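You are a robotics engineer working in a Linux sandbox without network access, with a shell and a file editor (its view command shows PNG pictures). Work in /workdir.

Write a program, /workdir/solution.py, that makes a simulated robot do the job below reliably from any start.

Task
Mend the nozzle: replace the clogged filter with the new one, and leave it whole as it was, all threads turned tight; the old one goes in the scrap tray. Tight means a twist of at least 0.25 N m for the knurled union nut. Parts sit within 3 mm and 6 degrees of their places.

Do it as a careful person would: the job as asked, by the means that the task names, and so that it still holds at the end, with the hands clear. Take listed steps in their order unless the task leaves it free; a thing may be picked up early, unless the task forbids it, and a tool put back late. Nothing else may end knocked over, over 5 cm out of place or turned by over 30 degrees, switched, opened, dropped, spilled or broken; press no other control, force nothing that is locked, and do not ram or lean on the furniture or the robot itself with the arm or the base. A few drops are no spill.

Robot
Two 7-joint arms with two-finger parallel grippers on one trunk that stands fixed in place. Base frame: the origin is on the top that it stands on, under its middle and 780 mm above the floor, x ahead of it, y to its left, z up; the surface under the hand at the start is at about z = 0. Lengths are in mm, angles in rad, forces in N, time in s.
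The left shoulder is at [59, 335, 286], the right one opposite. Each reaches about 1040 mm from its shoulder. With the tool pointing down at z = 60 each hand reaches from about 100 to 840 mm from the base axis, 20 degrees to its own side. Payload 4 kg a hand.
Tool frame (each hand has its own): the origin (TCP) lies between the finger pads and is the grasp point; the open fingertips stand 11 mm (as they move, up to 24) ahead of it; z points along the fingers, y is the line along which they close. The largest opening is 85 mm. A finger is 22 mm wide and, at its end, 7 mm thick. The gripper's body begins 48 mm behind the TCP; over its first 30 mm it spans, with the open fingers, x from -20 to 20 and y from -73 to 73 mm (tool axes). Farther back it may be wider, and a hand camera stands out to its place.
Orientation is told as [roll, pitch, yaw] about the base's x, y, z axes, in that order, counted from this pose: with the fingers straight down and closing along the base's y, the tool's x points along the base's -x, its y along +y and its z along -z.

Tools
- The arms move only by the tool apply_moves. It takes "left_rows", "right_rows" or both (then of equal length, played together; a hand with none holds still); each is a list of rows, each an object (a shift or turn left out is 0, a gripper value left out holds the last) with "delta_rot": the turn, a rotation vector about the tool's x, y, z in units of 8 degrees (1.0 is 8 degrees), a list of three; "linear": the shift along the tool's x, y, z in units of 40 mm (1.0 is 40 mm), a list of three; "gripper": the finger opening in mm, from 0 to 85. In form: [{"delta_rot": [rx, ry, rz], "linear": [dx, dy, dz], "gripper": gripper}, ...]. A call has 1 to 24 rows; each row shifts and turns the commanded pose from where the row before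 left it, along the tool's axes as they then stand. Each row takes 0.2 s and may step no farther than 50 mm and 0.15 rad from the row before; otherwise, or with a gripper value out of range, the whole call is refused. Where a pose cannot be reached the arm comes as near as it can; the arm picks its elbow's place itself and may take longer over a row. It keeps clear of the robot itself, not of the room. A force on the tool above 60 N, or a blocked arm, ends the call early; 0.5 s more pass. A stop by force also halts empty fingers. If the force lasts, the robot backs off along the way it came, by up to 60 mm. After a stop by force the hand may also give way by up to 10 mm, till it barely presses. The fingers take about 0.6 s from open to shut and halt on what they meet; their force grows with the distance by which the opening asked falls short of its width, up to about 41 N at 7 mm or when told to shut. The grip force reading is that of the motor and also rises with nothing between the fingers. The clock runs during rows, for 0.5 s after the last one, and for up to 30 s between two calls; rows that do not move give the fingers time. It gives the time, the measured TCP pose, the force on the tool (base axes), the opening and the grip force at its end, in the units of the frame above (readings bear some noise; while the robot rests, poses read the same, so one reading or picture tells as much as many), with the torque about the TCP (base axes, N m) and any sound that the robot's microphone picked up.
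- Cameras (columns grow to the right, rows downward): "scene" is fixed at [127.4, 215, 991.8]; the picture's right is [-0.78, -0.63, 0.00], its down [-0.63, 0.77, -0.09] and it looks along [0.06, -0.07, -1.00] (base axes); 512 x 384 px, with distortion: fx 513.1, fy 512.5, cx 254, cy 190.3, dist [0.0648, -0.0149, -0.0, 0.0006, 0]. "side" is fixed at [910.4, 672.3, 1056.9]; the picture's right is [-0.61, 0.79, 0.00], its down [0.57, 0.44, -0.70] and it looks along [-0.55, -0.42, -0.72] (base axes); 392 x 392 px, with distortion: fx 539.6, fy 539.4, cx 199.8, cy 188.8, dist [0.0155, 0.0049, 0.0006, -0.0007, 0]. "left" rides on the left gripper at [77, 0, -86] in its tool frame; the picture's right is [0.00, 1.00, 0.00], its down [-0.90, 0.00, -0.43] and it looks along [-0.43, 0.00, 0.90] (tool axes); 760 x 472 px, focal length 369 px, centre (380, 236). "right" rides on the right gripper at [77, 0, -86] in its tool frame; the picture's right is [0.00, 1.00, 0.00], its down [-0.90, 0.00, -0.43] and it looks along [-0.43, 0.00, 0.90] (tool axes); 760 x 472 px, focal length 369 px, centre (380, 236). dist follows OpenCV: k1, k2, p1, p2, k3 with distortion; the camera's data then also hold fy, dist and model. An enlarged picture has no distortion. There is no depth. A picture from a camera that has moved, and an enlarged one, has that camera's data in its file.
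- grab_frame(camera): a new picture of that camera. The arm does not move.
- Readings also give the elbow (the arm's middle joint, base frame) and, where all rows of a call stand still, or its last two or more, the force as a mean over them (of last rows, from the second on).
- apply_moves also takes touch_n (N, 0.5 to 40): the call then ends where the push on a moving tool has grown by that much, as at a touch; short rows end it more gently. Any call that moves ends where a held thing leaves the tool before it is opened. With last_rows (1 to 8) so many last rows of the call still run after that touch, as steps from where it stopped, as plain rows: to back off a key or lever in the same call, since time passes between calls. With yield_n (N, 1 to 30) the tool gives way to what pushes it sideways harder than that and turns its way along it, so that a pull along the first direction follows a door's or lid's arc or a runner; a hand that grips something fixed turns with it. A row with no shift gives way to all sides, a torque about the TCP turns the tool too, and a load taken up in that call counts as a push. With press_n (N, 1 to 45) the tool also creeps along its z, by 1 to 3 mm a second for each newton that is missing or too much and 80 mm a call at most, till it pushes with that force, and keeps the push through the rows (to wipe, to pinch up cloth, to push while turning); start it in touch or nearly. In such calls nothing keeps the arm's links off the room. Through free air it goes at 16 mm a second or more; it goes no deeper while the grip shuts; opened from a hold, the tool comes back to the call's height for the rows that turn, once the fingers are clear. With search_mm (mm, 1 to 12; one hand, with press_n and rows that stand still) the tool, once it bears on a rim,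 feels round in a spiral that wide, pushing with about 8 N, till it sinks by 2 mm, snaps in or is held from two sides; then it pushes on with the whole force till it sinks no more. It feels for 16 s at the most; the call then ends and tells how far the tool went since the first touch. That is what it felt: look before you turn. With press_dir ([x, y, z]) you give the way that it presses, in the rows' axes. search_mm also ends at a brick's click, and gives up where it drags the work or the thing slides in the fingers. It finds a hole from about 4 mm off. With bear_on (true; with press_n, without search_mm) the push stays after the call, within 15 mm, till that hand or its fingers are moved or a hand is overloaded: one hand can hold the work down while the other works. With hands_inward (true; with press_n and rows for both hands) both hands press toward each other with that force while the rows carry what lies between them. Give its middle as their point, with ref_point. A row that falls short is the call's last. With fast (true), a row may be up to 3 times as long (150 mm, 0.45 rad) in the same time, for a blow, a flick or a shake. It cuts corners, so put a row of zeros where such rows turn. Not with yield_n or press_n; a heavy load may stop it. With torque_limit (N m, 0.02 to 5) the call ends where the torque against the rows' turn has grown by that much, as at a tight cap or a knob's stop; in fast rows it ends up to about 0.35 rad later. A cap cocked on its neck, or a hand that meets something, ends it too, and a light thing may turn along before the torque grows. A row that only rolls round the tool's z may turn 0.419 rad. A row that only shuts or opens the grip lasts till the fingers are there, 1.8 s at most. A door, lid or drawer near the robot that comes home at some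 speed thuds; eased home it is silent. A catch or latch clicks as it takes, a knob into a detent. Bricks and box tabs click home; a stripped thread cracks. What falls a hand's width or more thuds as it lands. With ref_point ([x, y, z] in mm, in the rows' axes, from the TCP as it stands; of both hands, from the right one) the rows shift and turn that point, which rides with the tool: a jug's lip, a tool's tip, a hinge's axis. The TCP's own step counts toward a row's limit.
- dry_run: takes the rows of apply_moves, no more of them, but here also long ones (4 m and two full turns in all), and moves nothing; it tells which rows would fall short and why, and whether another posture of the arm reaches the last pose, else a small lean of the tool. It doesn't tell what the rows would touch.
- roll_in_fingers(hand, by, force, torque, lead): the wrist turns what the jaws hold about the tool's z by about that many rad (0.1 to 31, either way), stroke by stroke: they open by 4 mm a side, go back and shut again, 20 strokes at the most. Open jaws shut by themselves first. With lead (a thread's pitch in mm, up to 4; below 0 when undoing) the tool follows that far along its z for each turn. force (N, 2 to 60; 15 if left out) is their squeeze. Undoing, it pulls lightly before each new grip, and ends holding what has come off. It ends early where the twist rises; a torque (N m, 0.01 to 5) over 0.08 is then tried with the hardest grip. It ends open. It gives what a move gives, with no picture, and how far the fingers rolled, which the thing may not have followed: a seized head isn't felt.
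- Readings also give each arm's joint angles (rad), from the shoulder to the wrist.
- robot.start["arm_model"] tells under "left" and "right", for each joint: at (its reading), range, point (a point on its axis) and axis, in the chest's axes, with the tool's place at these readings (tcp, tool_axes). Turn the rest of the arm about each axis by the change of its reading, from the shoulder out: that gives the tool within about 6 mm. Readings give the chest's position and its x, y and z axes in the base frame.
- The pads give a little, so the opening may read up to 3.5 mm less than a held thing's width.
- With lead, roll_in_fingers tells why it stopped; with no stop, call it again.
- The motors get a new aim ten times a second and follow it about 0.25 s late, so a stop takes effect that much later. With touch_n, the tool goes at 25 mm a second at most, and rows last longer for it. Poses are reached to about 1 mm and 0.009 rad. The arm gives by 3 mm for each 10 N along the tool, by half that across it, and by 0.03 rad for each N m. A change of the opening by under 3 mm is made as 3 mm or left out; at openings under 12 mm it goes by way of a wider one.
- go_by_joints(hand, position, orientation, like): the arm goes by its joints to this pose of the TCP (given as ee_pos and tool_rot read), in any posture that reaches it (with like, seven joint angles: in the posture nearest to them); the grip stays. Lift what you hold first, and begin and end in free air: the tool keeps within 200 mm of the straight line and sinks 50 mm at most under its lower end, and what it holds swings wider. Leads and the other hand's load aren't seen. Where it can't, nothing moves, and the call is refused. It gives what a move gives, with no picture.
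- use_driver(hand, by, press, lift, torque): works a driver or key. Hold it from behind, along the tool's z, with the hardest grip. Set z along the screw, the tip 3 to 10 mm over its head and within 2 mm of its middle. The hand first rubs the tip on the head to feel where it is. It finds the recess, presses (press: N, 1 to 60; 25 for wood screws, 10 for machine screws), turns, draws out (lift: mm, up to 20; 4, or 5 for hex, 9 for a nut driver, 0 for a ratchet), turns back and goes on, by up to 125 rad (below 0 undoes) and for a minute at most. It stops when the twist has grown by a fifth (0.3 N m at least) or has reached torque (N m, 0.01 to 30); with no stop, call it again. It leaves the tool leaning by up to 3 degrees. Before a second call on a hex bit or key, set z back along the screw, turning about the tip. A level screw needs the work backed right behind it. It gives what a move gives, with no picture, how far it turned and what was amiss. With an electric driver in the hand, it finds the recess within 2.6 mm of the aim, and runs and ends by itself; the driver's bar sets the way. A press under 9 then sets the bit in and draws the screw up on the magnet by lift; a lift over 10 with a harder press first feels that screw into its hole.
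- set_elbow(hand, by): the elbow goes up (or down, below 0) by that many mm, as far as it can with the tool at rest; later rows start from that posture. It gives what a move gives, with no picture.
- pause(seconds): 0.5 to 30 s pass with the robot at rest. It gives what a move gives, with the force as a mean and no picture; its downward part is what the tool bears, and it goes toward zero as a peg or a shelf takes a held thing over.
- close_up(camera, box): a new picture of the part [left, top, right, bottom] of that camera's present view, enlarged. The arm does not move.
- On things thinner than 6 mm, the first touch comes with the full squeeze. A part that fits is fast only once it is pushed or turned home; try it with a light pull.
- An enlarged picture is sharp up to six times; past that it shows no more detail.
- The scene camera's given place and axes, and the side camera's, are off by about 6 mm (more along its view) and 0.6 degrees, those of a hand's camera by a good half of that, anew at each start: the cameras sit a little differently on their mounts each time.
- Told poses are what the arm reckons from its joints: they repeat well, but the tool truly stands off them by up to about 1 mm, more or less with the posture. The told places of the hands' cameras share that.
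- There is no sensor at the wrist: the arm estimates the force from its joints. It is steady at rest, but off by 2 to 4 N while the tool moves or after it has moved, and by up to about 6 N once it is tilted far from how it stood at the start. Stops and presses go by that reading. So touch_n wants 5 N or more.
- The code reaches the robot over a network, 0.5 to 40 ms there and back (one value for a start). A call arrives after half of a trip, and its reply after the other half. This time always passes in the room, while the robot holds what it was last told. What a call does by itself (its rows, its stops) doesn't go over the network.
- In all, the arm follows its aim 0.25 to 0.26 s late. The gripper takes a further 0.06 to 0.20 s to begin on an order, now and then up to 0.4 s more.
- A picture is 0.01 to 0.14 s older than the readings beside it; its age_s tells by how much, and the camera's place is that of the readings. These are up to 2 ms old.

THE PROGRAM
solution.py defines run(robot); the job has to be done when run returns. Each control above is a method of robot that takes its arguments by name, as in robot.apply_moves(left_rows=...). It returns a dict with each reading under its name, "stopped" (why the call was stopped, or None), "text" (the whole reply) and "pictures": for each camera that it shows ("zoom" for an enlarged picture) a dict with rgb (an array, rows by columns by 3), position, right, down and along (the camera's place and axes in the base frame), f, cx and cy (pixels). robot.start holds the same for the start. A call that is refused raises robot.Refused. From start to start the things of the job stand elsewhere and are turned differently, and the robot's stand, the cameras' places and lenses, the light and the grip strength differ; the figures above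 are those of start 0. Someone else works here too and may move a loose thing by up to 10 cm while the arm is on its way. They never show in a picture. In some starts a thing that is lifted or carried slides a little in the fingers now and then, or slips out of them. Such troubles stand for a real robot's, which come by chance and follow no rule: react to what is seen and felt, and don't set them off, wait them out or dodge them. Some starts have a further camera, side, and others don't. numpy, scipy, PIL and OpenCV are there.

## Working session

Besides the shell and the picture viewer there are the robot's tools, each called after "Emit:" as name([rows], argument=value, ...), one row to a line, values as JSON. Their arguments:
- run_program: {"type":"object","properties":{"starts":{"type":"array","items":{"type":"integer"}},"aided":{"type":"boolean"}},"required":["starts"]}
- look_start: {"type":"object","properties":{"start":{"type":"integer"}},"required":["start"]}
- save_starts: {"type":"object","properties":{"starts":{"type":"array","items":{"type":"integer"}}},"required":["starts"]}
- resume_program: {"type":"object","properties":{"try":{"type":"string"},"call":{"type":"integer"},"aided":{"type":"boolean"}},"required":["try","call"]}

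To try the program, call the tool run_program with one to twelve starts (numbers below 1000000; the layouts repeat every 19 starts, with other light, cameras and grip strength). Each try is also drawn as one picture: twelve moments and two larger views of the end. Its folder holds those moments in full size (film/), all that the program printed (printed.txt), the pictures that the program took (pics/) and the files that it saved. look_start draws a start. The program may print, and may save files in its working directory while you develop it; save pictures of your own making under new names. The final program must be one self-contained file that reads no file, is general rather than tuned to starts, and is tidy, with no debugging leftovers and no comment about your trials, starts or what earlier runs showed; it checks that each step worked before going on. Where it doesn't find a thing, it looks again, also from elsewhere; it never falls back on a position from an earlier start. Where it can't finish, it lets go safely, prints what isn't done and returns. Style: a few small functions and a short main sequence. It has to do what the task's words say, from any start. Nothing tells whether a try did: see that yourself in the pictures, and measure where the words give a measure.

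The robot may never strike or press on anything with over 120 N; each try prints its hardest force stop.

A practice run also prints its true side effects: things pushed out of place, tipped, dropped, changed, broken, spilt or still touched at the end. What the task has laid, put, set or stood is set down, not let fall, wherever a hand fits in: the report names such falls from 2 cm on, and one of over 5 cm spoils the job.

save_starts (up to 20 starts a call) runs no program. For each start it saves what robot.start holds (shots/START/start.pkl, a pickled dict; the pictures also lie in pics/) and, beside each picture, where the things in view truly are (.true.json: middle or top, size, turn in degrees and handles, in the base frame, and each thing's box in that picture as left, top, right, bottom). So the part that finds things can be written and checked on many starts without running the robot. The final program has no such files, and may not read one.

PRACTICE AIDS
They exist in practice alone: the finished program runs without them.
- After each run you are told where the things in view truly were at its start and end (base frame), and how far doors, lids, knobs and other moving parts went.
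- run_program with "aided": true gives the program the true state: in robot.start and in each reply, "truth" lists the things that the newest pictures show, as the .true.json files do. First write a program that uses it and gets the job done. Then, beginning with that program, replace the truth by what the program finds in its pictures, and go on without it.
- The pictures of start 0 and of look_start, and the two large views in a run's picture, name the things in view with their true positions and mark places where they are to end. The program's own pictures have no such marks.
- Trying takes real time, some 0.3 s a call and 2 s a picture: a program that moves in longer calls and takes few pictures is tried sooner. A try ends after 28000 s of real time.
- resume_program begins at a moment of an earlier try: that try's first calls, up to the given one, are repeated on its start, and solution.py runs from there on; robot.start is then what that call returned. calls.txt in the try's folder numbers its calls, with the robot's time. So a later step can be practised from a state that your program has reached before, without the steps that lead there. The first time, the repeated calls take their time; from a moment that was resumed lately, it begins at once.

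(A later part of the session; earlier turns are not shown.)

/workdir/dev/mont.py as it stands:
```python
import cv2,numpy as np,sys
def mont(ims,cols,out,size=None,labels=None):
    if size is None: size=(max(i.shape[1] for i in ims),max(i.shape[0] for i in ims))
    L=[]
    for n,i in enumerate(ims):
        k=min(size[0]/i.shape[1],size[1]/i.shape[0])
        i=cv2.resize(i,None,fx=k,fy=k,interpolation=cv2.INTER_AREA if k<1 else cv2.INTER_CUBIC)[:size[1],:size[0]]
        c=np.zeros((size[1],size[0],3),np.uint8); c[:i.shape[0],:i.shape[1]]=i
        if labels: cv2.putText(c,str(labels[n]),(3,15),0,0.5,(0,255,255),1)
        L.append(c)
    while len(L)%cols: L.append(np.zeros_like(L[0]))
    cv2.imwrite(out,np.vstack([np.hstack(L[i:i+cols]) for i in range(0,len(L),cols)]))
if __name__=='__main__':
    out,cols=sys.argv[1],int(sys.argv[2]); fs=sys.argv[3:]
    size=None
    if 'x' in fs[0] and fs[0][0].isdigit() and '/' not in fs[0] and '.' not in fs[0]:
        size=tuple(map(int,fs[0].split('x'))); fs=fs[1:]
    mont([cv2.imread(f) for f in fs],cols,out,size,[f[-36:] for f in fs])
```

```bash
cd /workdir && cat src/e_job.py src/z_dev.py
```

```text
# ---------------------------------------------------------------- the job

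TILTS = np.radians(range(-40, 41, 5))           # between the hand and a standing part
LYING_TILTS = np.radians(range(-90, -49, 5))    # between the hand and a fallen one
HOVER = 45.0                # a part is looked at from this far above its grasp
OVER_NOZZLE = 74.0          # and the whole nozzle from this far above the nut's grasp
TIGHT = 0.35                # the twist that counts as tight: 0.25 N m and the reading's noise


def pinch(part, tilt):
    """The tool's pose in a part's frame: the pads' lowest corner is at its waist, and clear of what it lies on."""
    axes, cos, sin = tilted(0, tilt), np.cos(tilt), abs(np.sin(tilt))
    off_table = max(0, 10 * sin + 11 * cos + 1.5 - part.width / 2) if tilt < TILTS[0] else 0
    pads = np.array([-off_table, 0, part.waist + 10 * cos + 11 * sin])
    return frame(pads - (fingertip(part.width) - 10) * axes[:, 2], axes)


def sideways(pose):
    """Whether the fingers lie more level than upright; they then hide from the camera what is below them."""
    return slope_of(-pose[:3, 2]) > np.pi / 4


class Job:
    def __init__(self, robot):
        self.bench = Bench()
        self.hands = [Hand(robot, 'left'), Hand(robot, 'right')]
        self.hand = self.hands[0]
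        self.held = self.grasp = self.take = self.source = self.undisturbed = None

    # ------------------------------------------------------------ looking

    def use(self, hand):
        for other in self.hands:
            if other is not hand:
                other.stand_aside()
        self.hand = hand

    def overlook(self, point):
        """Chart the bench round a point; tells whether the hand could get a view of it."""
        for pose in self.hand.lookouts(at_height(point, 0)):
            if self.hand.reachable([pose]).all():
                self.hand.travel(pose, height=260, opening=None if self.held else 85)
                self.bench.chart = Chart(self.hand.look())
                return True
        return False

    def find(self, *seats):
        """Look for seats from above: first round where they last were, then all along the bench."""
        bench, missing = self.bench, list(seats)
        points = [origin(seat.pose) for seat in seats if seat.pose is not None]
        points += [self.hands[0].shoulder + (x, y, 0) for x, y in ((160, 0), (200, -300), (200, 250), (300, -100))]
        for point in points:
            if missing and self.overlook(point):
                for seat in list(missing):
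                    guesses = bench.chart.patches(seat.tone, seat.size, min(seat.rim, 20))
                    if any(bench.sight(self.hand, seat, guess, FOUND) for guess in guesses[:3]):
                        missing.remove(seat)
        if missing:
            raise Failed(f'the {missing[0].name} was not found')

    def find_fallen(self, part):
        """Look for a part wherever the bench has changed since the nozzle was whole."""
        bench, (hand, chart), last = self.bench, self.undisturbed, origin(part.seat.pose)
        twin = {bench.old: bench.new, bench.new: bench.old}.get(part)
        for hand, point in [(hand, origin(bench.holder.pose))] + [(hand, last) for hand in self.hands]:
            self.use(hand)
            places = bench.chart.changes(chart) if self.overlook(point) else []
            places = [p for p in places if not twin or apart(p, origin(twin.seat.pose)) > twin.seat.size[0] / 2]
            fits = [bench.fit_fallen(hand.look(p, 50), part, p) for p in sorted(places, key=lambda p: apart(p, last))[:6]]
            pose, share = max(fits, key=lambda fit: fit[1], default=(None, 0))
            if share > FOUND:
                part.seat = Seat('place where it fell', pose=pose, level=False)
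                return
        raise Failed(f'the {part.name} was not found')

    def look_at(self, seat):
        """Make sure of a seat's place from where the hand is; gives the view."""
        before, thing = origin(seat.pose), seat if seat.shape else self.bench.parts_in(seat)[0]
        view = self.bench.sight(self.hand, seat, seat.pose)
        if view is None:
            (self.find if seat.shape else self.find_fallen)(thing)
        if view is None or apart(before, origin(seat.pose)) > (14 if self.hand.calibrated else 25):
            raise Again(f'the {thing.name} was not where it had been')
        return view

    def check_seated(self, part):
        seat = part.seat
        if not self.bench.shows_seated(self.look_at(seat), part):
            self.find_fallen(part)
            raise Again(f'the {part.name} was not in the {seat.name}')

    def calibrate(self):
        """Find how the camera sits on the hand, by looking at the holder from three sides."""
        hand, holder, views, poses = self.hand, self.bench.holder, [], []
        if hand.calibrated:
            return
        rise = OVER_NOZZLE if self.bench.tip.seat is holder else OVER_NOZZLE - 20
        tilt, first, last = self.plan_strokes([hand], rise)
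        for heading in np.linspace(first, last, 3)[::-1 if hand.rolled > 0 else 1]:
            hand.travel(self.nut_pose(heading, tilt, rise), height=rise + 78, opening=85)
            views.append(self.look_at(holder))
            poses.append(holder.pose)
        error, holder.pose, disagreement = mount_error(views, poses)
        if disagreement > 2:
            raise Again('the views of the holder disagree')
        hand.mount, hand.calibrated = hand.mount @ error, True

    # ------------------------------------------------------------ the nut

    def nut_pose(self, heading, tilt, rise):
        axes = tilted(heading, tilt)
        return frame(at_height(origin(self.bench.holder.pose), NUT_SEATED + 13.5 + rise) - 10.5 * axes[:, 2], axes)

    def plan_strokes(self, hands, rise):
        """Take the hand that swings farthest round the nozzle; gives its tilt and its first and last heading."""
        def longest(headings, good):
            labels, count = ndimage.label(good)
            return max((headings[labels == k + 1] for k in range(count)), key=len, default=[])

        options = []
        for hand in hands:
            headings = bearing_of(origin(self.bench.holder.pose) - hand.shoulder) + np.linspace(-2, 2, 17)
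            for tilt in TILTS:
                sweep = longest(headings, [hand.margin(self.nut_pose(h, tilt, rise)) > 0 for h in headings])
                worth = len(sweep) * (0.5 - 0.5 * abs(tilt) if tilt else 1) + (hand is self.hand)
                options += [(worth, hand, tilt, sweep)] if len(sweep) > 3 else []
        for _, hand, tilt, sweep in sorted(options, key=lambda option: -option[0]):
            self.use(hand)
            sweep = longest(sweep, hand.reachable([self.nut_pose(h, tilt, rise) for h in sweep]))
            if len(sweep) > 3:
                return tilt, sweep[0], sweep[-1]
        raise Failed('the nozzle is out of reach')

    def swing(self, start, end, tilt, step, **options):
        """Roll the hand round the nozzle; when it grips the nut, it follows the thread."""
        hand, bench = self.hand, self.bench
        lead = LEAD if hand.grips(NUT_WIDTH) else 0
        headings = np.linspace(start, end, int(abs(end - start) / (min(step, 0.14) if tilt else step)) + 2)
        rises = np.clip(bench.nut_rise + lead * (headings - start), 0, THREAD)
        poses = [self.nut_pose(h, tilt, rise) for h, rise in zip(headings, rises)]
        stopped = hand.follow(poses[1:] if np.allclose(poses[0], hand.aim, atol=1e-3) else poses, **options)
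        middle = (start + end) / 2
        reached = middle + wrap(heading_and_lean(hand.aim)[0] - middle)
        bench.nut_rise = np.clip(bench.nut_rise + lead * (reached - start), 0, THREAD)
        return reached, stopped

    def stroke(self, heading, end, tilt, idle_twists):
        """Turn the gripped nut; where it resists, feel the twist at rest. Tells whether it stands fast."""
        hand, bench, way = self.hand, self.bench, np.sign(end - heading)
        while way * (end - heading) > 0.05:
            if not hand.grips(NUT_WIDTH):
                raise Again('the fingers have no hold on the nut')
            step = 0.1 if bench.nut_rise + LEAD * (end - heading) < 0.6 else 0.24
            limit = 2.0 if way > 0 and bench.nut_rise < THREAD / 2 else 0.45
            heading, stopped = self.swing(heading, end, tilt, step, torque_limit=limit)
            if not stopped:
                idle_twists.append(hand.twist)
            for _ in range(3 if stopped else 0):
                heading, _ = self.swing(heading, heading + 0.05 * way, tilt, 0.1)
                if way * (np.median(idle_twists[:7]) - hand.twist) > TIGHT:
                    return True
        return False

    def strokes(self, angle, first, last, tilt):
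        """Grip, turn, let go and swing back until the nut has gone this far; tells whether it stood fast before."""
        hand, idle_twists, end = self.hand, [self.hand.twist], first
        for done in np.arange(0, angle - 0.1, abs(last - first)):
            if end != first:
                hand.grip(58)
                self.swing(end, first, tilt, 0.4)
            hand.settle(self.nut_pose(first, tilt, self.bench.nut_rise), within=1.0)
            hand.grip(0)
            end = first + np.clip(last - first, done - angle, angle - done)
            if self.stroke(first, end, tilt, idle_twists):
                return True
        return False

    def turn_nut(self, by):
        """Turn the nut up its thread, or down if `by` is below 0; tells whether it came to stand fast."""
        bench = self.bench
        tilt, *ends = self.plan_strokes(self.hands, THREAD / 2)
        hand, (first, last) = self.hand, ends if by > 0 else ends[::-1]
        self.calibrate()
        hand.travel(self.nut_pose(first, tilt, OVER_NOZZLE), height=150, opening=66)
        bench.measure_nut(self.look_at(bench.holder))
        hand.move(self.nut_pose(first, tilt, bench.nut_rise + 30))
        try:
            if hand.lower(self.nut_pose(first, tilt, bench.nut_rise)) > 4:
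                raise Again('the fingers did not get round the nut')
            fast = self.strokes(abs(by), first, last, tilt)
        finally:
            hand.withdraw(66, OVER_NOZZLE - bench.nut_rise)
        bench.measure_nut(self.look_at(bench.holder))
        return fast

    def undo_nut(self):
        """A nut that has caught on the start of its thread comes off only after it was turned on a little."""
        if self.bench.nut_rise > THREAD - 2.5:
            self.turn_nut(-2.0)
        if self.turn_nut((THREAD - self.bench.nut_rise) / LEAD + 3.5) or self.bench.nut_rise < THREAD - 2.5:
            raise Again('the nut is still on its thread')

    def tighten_nut(self):
        if not self.turn_nut(-self.bench.nut_rise / LEAD - 4 * np.pi):
            raise Again('the nut did not come tight')
        if self.bench.nut_rise > 2:
            self.turn_nut((THREAD - self.bench.nut_rise) / LEAD + 3.5)
            raise Again('the nut jammed before it was down')

    # ------------------------------------------------------------ the parts

    def holds(self, part, seat, grasp):
        """All the tool poses that hold a part in a seat by this grasp."""
        return [site @ grasp for site in self.bench.sites(part, seat, lying=sideways(grasp))]

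    def nearest_hold(self, part, seat, grasp, pose):
        return min(self.holds(part, seat, grasp), key=lambda hold: abs(hold - pose)[:3, :3].sum())

    def best_hold(self, hand, part, seat, grasp, roll, least=4):
        """The hold that the hand takes most easily from this roll, as (cost, pose); the pose is None without one."""
        options, lift = [(np.inf, None)], max(HOVER, self.bench.lift(part, seat))
        for pose in self.holds(part, seat, grasp):
            margin = min(hand.margin(pose), hand.margin(raised(pose, lift)))
            if margin > least and self.bench.headroom(pose) > least - 4:
                rolled = hand.roll(pose)
                cost = 0.1 * max(0, abs(rolled) - 1.5) + 0.02 * abs(rolled - roll) + 0.005 * max(0, 25 - margin)
                options.append((cost + (abs(rolled) > 2.55) + 0.2 * self.bench.crowding(pose), pose))
        return min(options, key=lambda option: option[0])

    def plan_transfer(self, part, seat):
        """Take the hand that brings a part to a seat with the least lean; gives its grasp and its first hold."""
        options = []
        for hand in self.hands:
            for grasp in [pinch(part, tilt) for tilt in (LYING_TILTS if part.seat.lying() else TILTS)]:
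                cost, take = self.best_hold(hand, part, part.seat, grasp, hand.rolled)
                more, put = self.best_hold(hand, part, seat, grasp, hand.roll(take)) if cost < np.inf else (0, None)
                if put is not None:
                    lean = max(slope_of(-take[:3, 2]), slope_of(-put[:3, 2]))
                    options.append((cost + more + lean + 0.1 * (hand is not self.hand), hand, grasp, take, put))
        for _, hand, grasp, take, put in sorted(options, key=lambda option: option[0]):
            self.use(hand)
            if all(hand.reachable([raised(pose, HOVER), pose]).all() for pose in (take, put)):
                return grasp, take
        raise Failed(f'no hand can bring the {part.name} to the {seat.name}')

    def pick(self, part, seat):
        """Take a part out of its seat, by a grasp that will do for the next seat too."""
        grasp, take = self.plan_transfer(part, seat)
        hand = self.hand
        self.calibrate()
        hand.travel(raised(self.nearest_hold(part, part.seat, grasp, take), HOVER), opening=70)
        self.check_seated(part)
        take = self.nearest_hold(part, part.seat, grasp, take)
        hand.move(raised(take, 38), opening=part.width + 20)
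        hand.settle(raised(take, 38))
        if hand.lower(take) < 4:
            hand.grip(0)
        if not hand.grips(part.width):
            hand.withdraw(part.width + 20, HOVER)
            raise Again(f'the fingers did not get hold of the {part.name}')
        hand.move(raised(take, 14), touch_n=12)
        if hand.pose[2, 3] < take[2, 3] + 11 and hand.grips(part.width):
            hand.move(take, step=3)
            hand.withdraw(part.width + 20, HOVER)
            if part is self.bench.tip and part.seat is self.bench.holder:
                persist(self.undo_nut)
            raise Again(f'the {part.name} did not come free')
        self.held, self.grasp, self.take, self.source, part.seat = part, grasp, take, part.seat, None

    def carry(self, pose):
        """Lift the held part gently over all that stands about, and bring the hand to a pose."""
        hand, part = self.hand, self.held
        height = max(CLUTTER, self.bench.top(self.bench.holder)) + CLEAR + part.hang + np.linalg.norm(origin(self.grasp))
        if not hand.move(raised(hand.aim, max(0, height - hand.aim[2, 3])), step=7):
            hand.follow(hand.way(pose, height, step=30))

    def check_held(self, seat, put):
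        """If the part has left the fingers on its way to a seat, it is looked for first at the nearer end."""
        hand, part = self.hand, self.held
        hand.grip(0)
        if hand.opening < 5:
            if apart(origin(self.take), origin(hand.pose)) < apart(origin(put), origin(hand.pose)):
                seat, put = self.source, self.take
            self.held, part.seat = None, seat
            hand.travel(raised(put, HOVER), opening=70)
            raise Again(f'the {part.name} slipped out of the fingers')

    def measure_grasp(self):
        """See how the part lies in the fingers now."""
        expected = self.hand.pose @ np.linalg.inv(self.grasp)
        view = self.hand.look(placed(expected, self.held.length / 2 * UP), 48)
        pose, share = self.bench.fit_held(view, self.held, expected)
        if share > SEEN:
            self.grasp = np.linalg.inv(pose) @ view.tool

    def place(self, seat):
        """Carry the held part to a seat and set it down there."""
        hand, part = self.hand, self.held
        lift, put = self.bench.lift(part, seat), self.best_hold(hand, part, seat, self.grasp, hand.rolled, -4)[1]
        if put is None:
            if seat is not self.source:
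                self.place(self.source)
            raise Again(f'the {seat.name} needs another grasp')
        self.carry(raised(put, lift))
        self.check_held(seat, put)
        if seat.shape and not sideways(put):
            self.look_at(seat)
        self.measure_grasp()
        put = self.nearest_hold(part, seat, self.grasp, put)
        poised = raised(put, lift - CLEAR + 10)
        hand.travel(poised, height=min(hand.aim[2, 3], put[2, 3] + lift))
        hand.settle(poised, within=0.6)
        self.check_held(seat, put)
        if hand.lower(put, beyond=4) > 4.5 and hand.opening > 5:
            raise Again(f'the {part.name} did not go down into the {seat.name}')
        hand.withdraw(part.width + 16, HOVER)
        hand.grip(70)
        self.held, part.seat = None, seat

    def transfer(self, part, seat):
        if part.seat is not seat:
            if self.held is None:
                self.pick(part, seat)
            self.place(seat)
        self.check_seated(part)

    def set_aside(self, part):
        """Stand a part on a bare spot of the table."""
        if self.held is None:
            self.overlook(origin(self.bench.holder.pose))
            self.undisturbed = self.undisturbed or (self.hand, self.bench.chart)
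        grasp = pinch(part, 0) if self.held is None else self.grasp
        for hand in sorted(self.hands, key=lambda hand: hand is not self.hand):
            for point in self.bench.free_spots():
                spot = Seat('table', pose=frame(point))
                if self.best_hold(hand, part, spot, grasp, 0)[0] < 0.03:
                    return self.transfer(part, spot)
        raise Failed(f'there is no room for the {part.name} on the table')

    def leave(self):
        """Set down what is still held, and take the hands away."""
        if self.held:
            try:
                self.place(self.source)
            except (Again, Failed):
                if self.held:
                    self.hand.lower(raised(self.hand.aim, 25 - self.hand.aim[2, 3]))
                    self.hand.grip(self.held.width + 18)
        self.hand.stand_aside()


def persist(step, *arguments):
    for _ in range(8):
        try:
            return step(*arguments)
        except Again as why:
            print(f'{str(why).capitalize()}; trying again.')
    raise Failed('it went wrong too often')


def run(robot):
    job = Job(robot)
    bench = job.bench
    steps = [('find the nozzle, the new filter and the tray', job.find, bench.holder, bench.stand, bench.tray),
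             ('undo the union nut', job.undo_nut),
             ('take off the tip with the nut', job.set_aside, bench.tip),
             ('put the clogged filter in the scrap tray', job.transfer, bench.old, bench.tray),
             ('put in the new filter', job.transfer, bench.new, bench.holder),
             ('put the tip back', job.transfer, bench.tip, bench.holder),
             ('tighten the union nut', job.tighten_nut)]
    try:
        while steps:
            persist(*steps[0][1:])
            steps.pop(0)
        print('The nozzle is mended.')
    except (Failed, robot.Refused) as why:
        print(f'Stopped: {why}. Not done: ' + '; '.join(step[0] for step in steps) + '.')
    try:
        job.leave()
    except (Again, robot.Refused) as why:
        print(f'The hands may not be clear: {why}.')


import pickle, time, builtins, traceback
_log=open('log.txt','w'); np.set_printoptions(precision=2,suppress=True,linewidth=200)
def log(*a): _log.write(' '.join(map(str,a))+'\n'); _log.flush()
def print(*a): log('PRINT',*a); builtins.print(*a)
def _truth(r): return {t['name']:t for t in r.get('truth',[]) if 'bristle' not in t['name']}
_SHORT={'knurled union nut':'nut','nozzle tip':'tip','clogged filter':'old','new filter':'new','nozzle holder':'holder','filter stand':'stand','orange tray':'tray'}
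_LAST={}
def _tr(r):
    out=[]
    for k,t in _truth(r).items():
        if k in _SHORT:
            s=f"{_SHORT[k]} {[int(v) for v in t['centre']]} y{t['yaw']:.0f} t{t['tilt']}"
            if _LAST.get(k)!=s: out.append(s)
            _LAST[k]=s
    return '; '.join(out)
_read=Hand.read
def _rd(s,r):
    _read(s,r)
    ex=[l[:110] for l in r['text'].split('\n') if not l.startswith(('left_','right_','chest','time_s','left joints','right joints'))]
    h,l=heading_and_lean(s.pose); j=r[s.side+'_joint angles']
    log(f"  t{r['time_s']} {s.side[0]} p{origin(s.pose)} h{h:.2f} l{np.linalg.norm(l):.3f} o{s.opening} F{r[s.side+'_contact_force']} Tz{s.twist} q3 {j[2]} q7 {j[6]}",ex or '',_tr(r))
Hand.read=_rd
_N=[0]; _vi=View.__init__
def _vinit(s,picture,tool,mount,opening):
    _vi(s,picture,tool,mount,opening); s.d=dict(pic=picture,tool=tool,mount=mount,opening=opening,fits=[])
View.__init__=_vinit
_look=Hand.look
def _lk(s,*a):
    v=_look(s,*a); v.name=f'v{_N[0]:02d}_{traceback.extract_stack()[-2].name}.pkl'; _N[0]+=1
    pickle.dump(v.d,open(v.name,'wb')); log('  PIC',v.name); return v
Hand.look=_lk
_fit=View.fit
def _ft(s,shape,start,*a,**k):
    p,sh=_fit(s,shape,start,*a,**k); who=traceback.extract_stack()[-2].name
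    log(f'  FIT {who} n{len(shape)} share {sh:.2f} at {origin(p)} yaw {np.degrees(bearing_of(p[:3,0])):.1f} tilt {np.degrees(np.arccos(min(1,p[2,2]))):.1f} moved {origin(p)-origin(start)}')
    s.d['fits'].append(([(type(x).__name__,x.__dict__) for x in shape],p,sh)); pickle.dump(s.d,open(s.name,'wb')); return p,sh
View.fit=_ft
def _trace(cls,name):
    f=getattr(cls,name)
    def g(s,*a,**k):
        log('>>',name,[getattr(x,'name','') for x in a],k or ''); r=f(s,*a,**k)
        if name in('plan_strokes','turn_nut'): log('<<',name,s.hand.side,r,'rise %.2f'%s.bench.nut_rise)
        return r
    setattr(cls,name,g)
for _n in 'find find_fallen calibrate plan_strokes turn_nut pick place check_held leave'.split(): _trace(Job,_n)
_me=mount_error
def mount_error(*a):
    r=_me(*a); log('  MOUNT',origin(r[0]),'holder',origin(r[1]),'res %.2f'%r[2]); return r
_re=Hand.reachable
def _reach(s,p):
    r=_re(s,p)
    if not r.all(): log('  DRY',s.side,r.astype(int),origin(p[0]))
    return r
Hand.reachable=_reach
_fo=Hand.follow
def _follow(s,p,*a,**k):
    m=min([s.margin(x) for x in p],default=0)
    if m<-5: log('  MARGIN %.0f'%m)
    return _fo(s,p,*a,**k)
Hand.follow=_follow
```

```bash
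cd /workdir && grep -nE "PRINT|FIT|>>|PIC" runs/016_start33/log.txt | tail -70 | cut -c1-170
```

```text
365:  FIT fit_fallen n1 share 0.46 at [221.42 395.93  63.92] yaw 0.0 tilt 4.2 moved [ 1.29  2.81 -0.08]
366:  FIT fit_fallen n1 share 0.68 at [225.09 410.     8.08] yaw 59.5 tilt 87.5 moved [0.12 0.63 0.08]
367:  FIT fit_fallen n1 share 0.62 at [246.55 447.54   8.16] yaw 60.4 tilt 92.0 moved [0.69 2.27 0.16]
368:  FIT fit_fallen n1 share 0.69 at [223.7  404.63  23.12] yaw -120.0 tilt 90.8 moved [0.3  0.23 0.12]
369:  FIT fit_fallen n1 share 0.61 at [245.21 441.97  22.91] yaw -120.0 tilt 89.7 moved [ 0.92 -0.33 -0.09]
370:PRINT The new filter was not where it had been; trying again.
371:>> pick ['new filter', 'nozzle holder'] 
372:>> calibrate [] 
374:  PIC v43_sight.pkl
375:  FIT sight n1 share 0.41 at [209.31 307.37  64.36] yaw 13.9 tilt 4.7 moved [1.14 2.83 0.35]
376:>> find_fallen ['new filter'] 
378:  PIC v44_overlook.pkl
379:  PIC v45_find_fallen.pkl
380:  FIT fit_fallen n1 share 0.52 at [188.53 299.17   0.1 ] yaw 0.0 tilt 2.9 moved [-1.46  1.63  0.1 ]
381:  FIT fit_fallen n1 share 0.56 at [187.6  298.71  15.36] yaw -0.0 tilt 3.6 moved [-2.36  1.79  0.36]
382:  FIT fit_fallen n1 share 0.73 at [188.9  295.07  64.  ] yaw -0.0 tilt 1.4 moved [1.   0.19 0.  ]
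383:  FIT fit_fallen n1 share 0.64 at [155.82 287.18   8.31] yaw 66.4 tilt 88.0 moved [-0.39  0.65  0.31]
384:  FIT fit_fallen n1 share 0.65 at [174.9  329.83   8.17] yaw -114.9 tilt 89.8 moved [-0.55 -0.28  0.17]
385:  FIT fit_fallen n1 share 0.62 at [156.61 286.26  22.83] yaw 66.2 tilt 89.5 moved [-1.58  0.36 -0.17]
386:  FIT fit_fallen n1 share 0.55 at [175.64 328.59  22.43] yaw 66.0 tilt 92.0 moved [ 1.86 -0.59 -0.57]
387:  PIC v46_find_fallen.pkl
388:  FIT fit_fallen n1 share 0.38 at [282.34 229.12  -0.05] yaw 0.0 tilt 0.9 moved [ 0.24 -0.31 -0.05]
389:  FIT fit_fallen n1 share 0.40 at [280.8  230.12  14.93] yaw -0.0 tilt 2.4 moved [-0.71  0.74 -0.07]
390:  FIT fit_fallen n1 share 0.42 at [268.38 232.48  63.92] yaw -0.0 tilt 2.5 moved [-0.68 -1.25 -0.08]
391:  FIT fit_fallen n1 share 0.37 at [261.96 212.4    8.04] yaw 40.9 tilt 88.3 moved [ 0.87 -0.26  0.04]
392:  FIT fit_fallen n1 share 0.33 at [284.34 248.74   8.28] yaw -105.3 tilt 88.2 moved [-2.14 -0.38  0.28]
393:  FIT fit_fallen n1 share 0.32 at [266.81 206.59  22.71] yaw -113.7 tilt 90.3 moved [-1.49  0.8  -0.29]
394:  FIT fit_fallen n1 share 0.37 at [288.62 246.95  22.75] yaw 58.1 tilt 90.5 moved [ 1.07 -0.43 -0.25]
395:  PIC v47_find_fallen.pkl
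396:  FIT fit_fallen n1 share 0.40 at [212.59 416.18   0.06] yaw -0.0 tilt 2.3 moved [ 1.74 -4.25  0.06]
397:  FIT fit_fallen n1 share 0.43 at [211.71 413.02  15.02] yaw -0.0 tilt 2.3 moved [ 0.41 -4.55  0.02]
398:  FIT fit_fallen n1 share 0.38 at [209.2  401.64  63.91] yaw -0.1 tilt 2.7 moved [ 1.01 -2.03 -0.09]
399:  FIT fit_fallen n1 share 0.67 at [225.84 410.11   8.05] yaw 59.3 tilt 87.6 moved [-1.13 -1.24  0.05]
400:  FIT fit_fallen n1 share 0.63 at [247.51 447.74   8.09] yaw 60.2 tilt 92.4 moved [-0.35  0.49  0.09]
401:  FIT fit_fallen n1 share 0.69 at [224.47 404.65  23.13] yaw -120.0 tilt 90.9 moved [1.06 0.17 0.13]
402:  FIT fit_fallen n1 share 0.63 at [245.97 441.95  22.91] yaw -119.9 tilt 89.6 moved [-0.33 -0.44 -0.09]
403:PRINT The new filter was not where it had been; trying again.
404:>> pick ['new filter', 'nozzle holder'] 
405:>> calibrate [] 
407:  PIC v48_sight.pkl
408:  FIT sight n1 share 0.42 at [209.16 307.43  63.84] yaw 13.9 tilt 4.4 moved [ 0.25  2.35 -0.16]
409:>> find_fallen ['new filter'] 
411:  PIC v49_overlook.pkl
412:  PIC v50_find_fallen.pkl
413:  FIT fit_fallen n1 share 0.61 at [186.66 297.76   0.41] yaw 0.0 tilt 1.6 moved [-1.32  0.22  0.41]
414:  FIT fit_fallen n1 share 0.74 at [186.48 297.75  15.06] yaw 0.1 tilt 2.5 moved [-1.46  0.83  0.06]
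415:  FIT fit_fallen n1 share 0.74 at [188.22 294.62  63.99] yaw -0.0 tilt 1.3 moved [ 0.4  -0.26 -0.01]
416:  FIT fit_fallen n1 share 0.63 at [155.21 286.76   8.29] yaw 66.4 tilt 88.1 moved [-1.    0.23  0.29]
417:  FIT fit_fallen n1 share 0.65 at [174.18 329.43   8.17] yaw -113.7 tilt 89.6 moved [ 2.37 -0.37  0.17]
418:  FIT fit_fallen n1 share 0.62 at [156.04 285.82  22.72] yaw 66.3 tilt 89.6 moved [-0.14 -0.09 -0.28]
419:  FIT fit_fallen n1 share 0.56 at [175.2  328.15  22.48] yaw 64.6 tilt 92.6 moved [-0.22  0.66 -0.52]
420:  PIC v51_find_fallen.pkl
421:  FIT fit_fallen n1 share 0.42 at [282.75 228.6    0.03] yaw 0.0 tilt 2.7 moved [-1.33  1.17  0.03]
422:  FIT fit_fallen n1 share 0.43 at [278.61 229.54  14.98] yaw 0.0 tilt 2.0 moved [-0.88  0.17 -0.02]
423:  FIT fit_fallen n1 share 0.33 at [266.74 228.31  63.79] yaw -0.0 tilt 2.2 moved [-0.22  0.58 -0.21]
424:  FIT fit_fallen n1 share 0.35 at [270.53 204.31   8.25] yaw 69.4 tilt 89.6 moved [-0.37  0.47  0.25]
425:  FIT fit_fallen n1 share 0.32 at [284.28 248.47   8.26] yaw -105.4 tilt 88.3 moved [-2.21 -0.65  0.26]
426:  FIT fit_fallen n1 share 0.32 at [266.4  206.52  22.76] yaw -114.0 tilt 90.2 moved [-1.89  0.73 -0.24]
427:  FIT fit_fallen n1 share 0.36 at [288.2  246.83  22.8 ] yaw 58.5 tilt 90.3 moved [ 0.67 -0.55 -0.2 ]
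428:  PIC v52_find_fallen.pkl
429:  FIT fit_fallen n1 share 0.40 at [211.89 416.69   0.  ] yaw -0.0 tilt 2.1 moved [ 1.05 -3.74  0.  ]
430:  FIT fit_fallen n1 share 0.42 at [211.18 412.35  14.99] yaw -0.0 tilt 2.4 moved [ 1.92 -3.22 -0.01]
431:  FIT fit_fallen n1 share 0.45 at [219.82 395.18  63.79] yaw 0.1 tilt 2.5 moved [-0.29  1.51 -0.21]
432:  FIT fit_fallen n1 share 0.58 at [201.24 444.72   8.  ] yaw -175.9 tilt 90.1 moved [-0.18 -0.57 -0.  ]
433:  FIT fit_fallen n1 share 0.62 at [246.81 447.16   8.18] yaw 60.3 tilt 91.8 moved [0.94 1.91 0.18]
434:  FIT fit_fallen n1 share 0.69 at [223.94 404.33  23.09] yaw -119.9 tilt 91.0 moved [ 0.54 -0.15  0.09]
435:  FIT fit_fallen n1 share 0.63 at [245.45 441.67  22.86] yaw -120.0 tilt 89.6 moved [-0.84 -0.72 -0.14]
436:PRINT The new filter was not where it had been; trying again.
437:PRINT Stopped: it went wrong too often. Not done: put in the new filter; put the tip back; tighten the union nut.
438:>> leave [] 
```

```bash
cd /workdir && grep -nE "PRINT|FIT|>>|PIC" runs/016_start44/log.txt | tail -90 | head -60 | cut -c1-170; grep -n CATCH runs/016_start47/log.txt
```

```text
476:  PIC v65_find_fallen.pkl
477:  FIT fit_fallen n1 share 0.45 at [ 33.07 274.08  -0.  ] yaw -0.0 tilt 0.5 moved [-0.14 -0.12 -0.  ]
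478:  FIT fit_fallen n1 share 0.44 at [ 41.52 275.1   14.99] yaw -0.0 tilt 0.9 moved [ 1.22  0.63 -0.01]
479:  FIT fit_fallen n1 share 0.61 at [ 64.24 278.58  63.95] yaw 0.0 tilt 0.9 moved [-1.24 -0.78 -0.05]
480:  FIT fit_fallen n1 share 0.57 at [ 45.55 270.24   8.04] yaw -29.5 tilt 92.3 moved [-0.55 -0.33  0.04]
481:  FIT fit_fallen n1 share 0.55 at [  8.89 291.74   8.07] yaw 149.1 tilt 92.1 moved [-1.22  0.46  0.07]
482:  FIT fit_fallen n1 share 0.48 at [ 56.97 267.6   22.96] yaw 148.8 tilt 88.8 moved [-0.23 -1.24 -0.04]
483:  FIT fit_fallen n1 share 0.43 at [ 19.15 292.14  23.01] yaw -29.6 tilt 88.7 moved [-0.05  0.58  0.01]
484:  PIC v66_find_fallen.pkl
485:  FIT fit_fallen n1 share 0.33 at [187.73 542.68   0.29] yaw -0.0 tilt 1.8 moved [-0.1   0.3   0.29]
486:  FIT fit_fallen n1 share 0.35 at [191.12 534.62  14.89] yaw 0.0 tilt 0.6 moved [ 0.81 -0.1  -0.11]
487:  FIT fit_fallen n1 share 0.21 at [202.15 506.01  63.95] yaw 0.0 tilt 2.2 moved [ 1.7   0.32 -0.05]
488:  FIT fit_fallen n1 share 0.40 at [192.5  526.03   8.07] yaw 78.0 tilt 88.7 moved [-0.92  0.66  0.07]
489:  FIT fit_fallen n1 share 0.32 at [201.01 567.66   8.09] yaw 81.0 tilt 90.1 moved [-0.24  0.96  0.09]
490:  FIT fit_fallen n1 share 0.46 at [194.44 518.43  23.01] yaw 77.9 tilt 88.4 moved [-1.47  0.71  0.01]
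491:  FIT fit_fallen n1 share 0.37 at [202.68 559.43  23.08] yaw -97.2 tilt 89.6 moved [-1.05  0.38  0.08]
492:  PIC v67_find_fallen.pkl
493:  FIT fit_fallen n1 share 0.33 at [187.7  542.73   0.3 ] yaw -0.0 tilt 1.8 moved [-0.13 -1.    0.3 ]
494:  FIT fit_fallen n1 share 0.36 at [191.03 534.62  14.9 ] yaw 0.0 tilt 0.6 moved [ 0.71 -0.55 -0.1 ]
495:  FIT fit_fallen n1 share 0.28 at [201.38 502.79  64.  ] yaw -0.0 tilt 4.4 moved [ 0.93 -2.43  0.  ]
496:  FIT fit_fallen n1 share 0.37 at [192.42 526.06   8.06] yaw 77.9 tilt 88.6 moved [-1.01  0.44  0.06]
497:  FIT fit_fallen n1 share 0.39 at [158.91 546.97   8.03] yaw 167.8 tilt 90.6 moved [0.25 0.87 0.03]
498:  FIT fit_fallen n1 share 0.35 at [195.9  518.11  23.02] yaw 80.0 tilt 88.3 moved [-0.02  1.05  0.02]
499:  FIT fit_fallen n1 share 0.41 at [162.15 538.89  23.06] yaw 167.8 tilt 90.2 moved [1.01 1.35 0.06]
500:  PIC v68_find_fallen.pkl
501:  FIT fit_fallen n1 share 0.22 at [182.22 566.75   0.07] yaw 0.0 tilt 1.1 moved [ 0.39 -0.14  0.07]
502:  FIT fit_fallen n1 share 0.24 at [184.66 558.26  15.06] yaw 0.0 tilt 3.1 moved [0.35 1.09 0.06]
503:  FIT fit_fallen n1 share 0.23 at [192.34 530.9   63.8 ] yaw -0.1 tilt 6.7 moved [-0.11  1.44 -0.2 ]
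504:  FIT fit_fallen n1 share 0.36 at [165.79 564.7    8.07] yaw -101.9 tilt 90.3 moved [0.36 4.77 0.07]
505:  FIT fit_fallen n1 share 0.32 at [170.44 601.36   8.07] yaw 108.8 tilt 90.3 moved [1.08 1.2  0.07]
506:  FIT fit_fallen n1 share 0.38 at [199.55 542.16  23.01] yaw -101.9 tilt 90.2 moved [-0.37  1.94  0.01]
507:  FIT fit_fallen n1 share 0.34 at [171.83 592.81  23.03] yaw 110.1 tilt 91.1 moved [-0.02  0.36  0.03]
508:PRINT The new filter was not where it had been; trying again.
509:>> pick ['new filter', 'nozzle holder'] 
510:>> calibrate [] 
512:  PIC v69_sight.pkl
513:  FIT sight n1 share 0.42 at [263.68 283.93  63.61] yaw 13.7 tilt 0.6 moved [ 0.42  0.62 -0.2 ]
514:>> find_fallen ['new filter'] 
516:  PIC v70_overlook.pkl
517:  PIC v71_find_fallen.pkl
518:  FIT fit_fallen n1 share 0.47 at [279.08 285.66  -0.04] yaw -0.0 tilt 2.8 moved [ 0.94  1.46 -0.04]
519:  FIT fit_fallen n1 share 0.43 at [278.18 284.32  14.99] yaw -0.0 tilt 1.1 moved [-0.16 -0.16 -0.01]
520:  FIT fit_fallen n1 share 0.69 at [256.49 266.9   63.94] yaw -0.0 tilt 2.0 moved [-0.5  -0.46 -0.06]
521:  FIT fit_fallen n1 share 0.67 at [236.01 237.16   8.13] yaw 101.1 tilt 89.3 moved [-0.03 -0.13  0.13]
522:  FIT fit_fallen n1 share 0.47 at [227.68 279.11   7.85] yaw 101.1 tilt 90.2 moved [-0.17  0.55 -0.15]
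523:  FIT fit_fallen n1 share 0.56 at [237.21 238.12  22.57] yaw -78.7 tilt 91.7 moved [ 0.96  0.56 -0.43]
524:  FIT fit_fallen n1 share 0.60 at [228.2  283.45  22.61] yaw 101.1 tilt 90.6 moved [ 0.15 -1.38 -0.39]
525:  PIC v72_find_fallen.pkl
526:  FIT fit_fallen n1 share 0.40 at [287.28 138.2   -0.01] yaw 0.0 tilt 1.6 moved [-0.11  1.19 -0.01]
527:  FIT fit_fallen n1 share 0.39 at [286.84 142.98  14.98] yaw 0.0 tilt 0.4 moved [ 0.27 -0.15 -0.02]
528:  FIT fit_fallen n1 share 0.39 at [285.11 157.47  64.01] yaw -0.0 tilt 0.6 moved [-0.76 -1.1   0.01]
529:  FIT fit_fallen n1 share 0.30 at [268.49 133.49   8.15] yaw 2.3 tilt 88.5 moved [ 1.27 -1.41  0.15]
530:  FIT fit_fallen n1 share 0.31 at [289.35 165.75   7.99] yaw -88.5 tilt 88.9 moved [-0.77 -0.15 -0.01]
531:  FIT fit_fallen n1 share 0.41 at [270.31 132.92  22.92] yaw -149.5 tilt 91.0 moved [ 0.82 -0.57 -0.08]
532:  FIT fit_fallen n1 share 0.29 at [295.23 167.87  23.28] yaw -99.0 tilt 89.4 moved [-0.07  0.19  0.28]
533:  PIC v73_find_fallen.pkl
534:  FIT fit_fallen n1 share 0.41 at [287.23 138.22   0.01] yaw 0.0 tilt 1.7 moved [-0.44  0.64  0.01]
535:  FIT fit_fallen n1 share 0.42 at [286.8  142.82  14.96] yaw 0.0 tilt 1.3 moved [-0.43  0.35 -0.04]
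536:  FIT fit_fallen n1 share 0.38 at [285.25 157.78  64.04] yaw -0.0 tilt 0.2 moved [-0.53 -0.63  0.04]
537:  FIT fit_fallen n1 share 0.33 at [269.81 132.7    8.21] yaw 16.9 tilt 88.6 moved [-0.71  1.89  0.21]
113:CATCH A False
191:CATCH B
```

```bash
cd /workdir && python dev/show.py 4 400x400 runs/016_start33/v43_sight.pkl runs/016_start33/v44_overlook.pkl runs/016_start33/v45_find_fallen.pkl runs/016_start33/v47_find_fallen.pkl runs/016_start44/v69_sight.pkl runs/016_start44/v70_overlook.pkl runs/016_start44/v71_find_fallen.pkl runs/016_start44/v65_find_fallen.pkl; cat dev/show.py; cat dev/vt.py
```

```text
exec(open('/workdir/dev/vt.py').read())
cols,size=int(sys.argv[1]),tuple(map(int,sys.argv[2].split('x'))); ims=[]; lab=[]
for f in sys.argv[3:]:
    v=load(f); items=[]
    for sh,p,s in v.d['fits']:
        S=[]
        for n,d in sh: o=object.__new__(globals()[n]); o.__dict__.update(d); S.append(o)
        items.append((S,p))
    ims.append(draw(v,items,crop=False)); lab.append(f.split('runs/')[-1][:-4]+' '+' '.join('%.2f'%x[2] for x in v.d['fits']))
mont(ims,cols,'/tmp/a.png',size,lab)
import sys,pickle,glob,time,json
exec(''.join(open(f).read() for f in sorted(glob.glob('/workdir/src/[a-y]_*.py'))))
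sys.path.insert(0,'/workdir/dev')
from mont import mont
np.set_printoptions(precision=2,suppress=True,linewidth=170)
NOM=frame([77,0,-86],Rotation.from_euler('xyz',[-25.5,0,90],degrees=True).as_matrix())
M=pickle.load(open('/workdir/dev/mounts.pkl','rb'))
def load(f,cal=True):
    d=pickle.load(open(f,'rb'))
    if 'mount' in d: v=View(d['pic'],d['tool'],d['mount'],d['opening'])
    else: v=View(d['pic'],frame(d['pos'],d['axes']),NOM@(M.get((f.rsplit('/',1)[0],d['side']),np.eye(4)) if cal else np.eye(4)),d['opening'])
    v.d=d; v.f=f; return v
def tpose(t,z=0): return frame(at_height(t.get('centre',t.get('top')),z),turned(np.radians(t['yaw'])*UP))
def draw(v,items,zoom=2,crop=True):
    im=cv2.resize(np.clip(v.rgb[:,:,::-1]*1.4,0,255).astype(np.uint8),None,fx=zoom,fy=zoom,interpolation=cv2.INTER_CUBIC)
    P=[]
    for (shape,pose),c in zip(items,[(0,255,0),(0,0,255),(255,255,0),(255,0,255)]*9):
        o=v.outline(shape,pose)
        if not o.shape[1]: continue
        px=(v.traced(o,pose)[0]+.5)*zoom-.5; P.append(px)
        for p in px: cv2.circle(im,tuple(int(round(a*16)) for a in p),8*zoom,c,-1,cv2.LINE_AA,4)
    if crop and P:
        P=np.vstack(P); a=np.maximum(P.min(0)-20,0).astype(int); b=(P.max(0)+20).astype(int); im=im[a[1]:b[1],a[0]:b[0]]
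    return im
def start_truth(s):
    out={}
    for f in glob.glob(f'/workdir/shots/{int(s)%19}/pics/*.true.json'):
        d=json.load(open(f))
        for t in (d if isinstance(d,list) else d.get('things',d)): out[t['name']]=t
    return out
SH=[]
_fit=View.fit
def _f(*a,**k):
    r=_fit(*a,**k); SH.append(round(r[1],2)); return r
View.fit=_f
def shares():
    r=SH[:]; SH.clear(); return r
```

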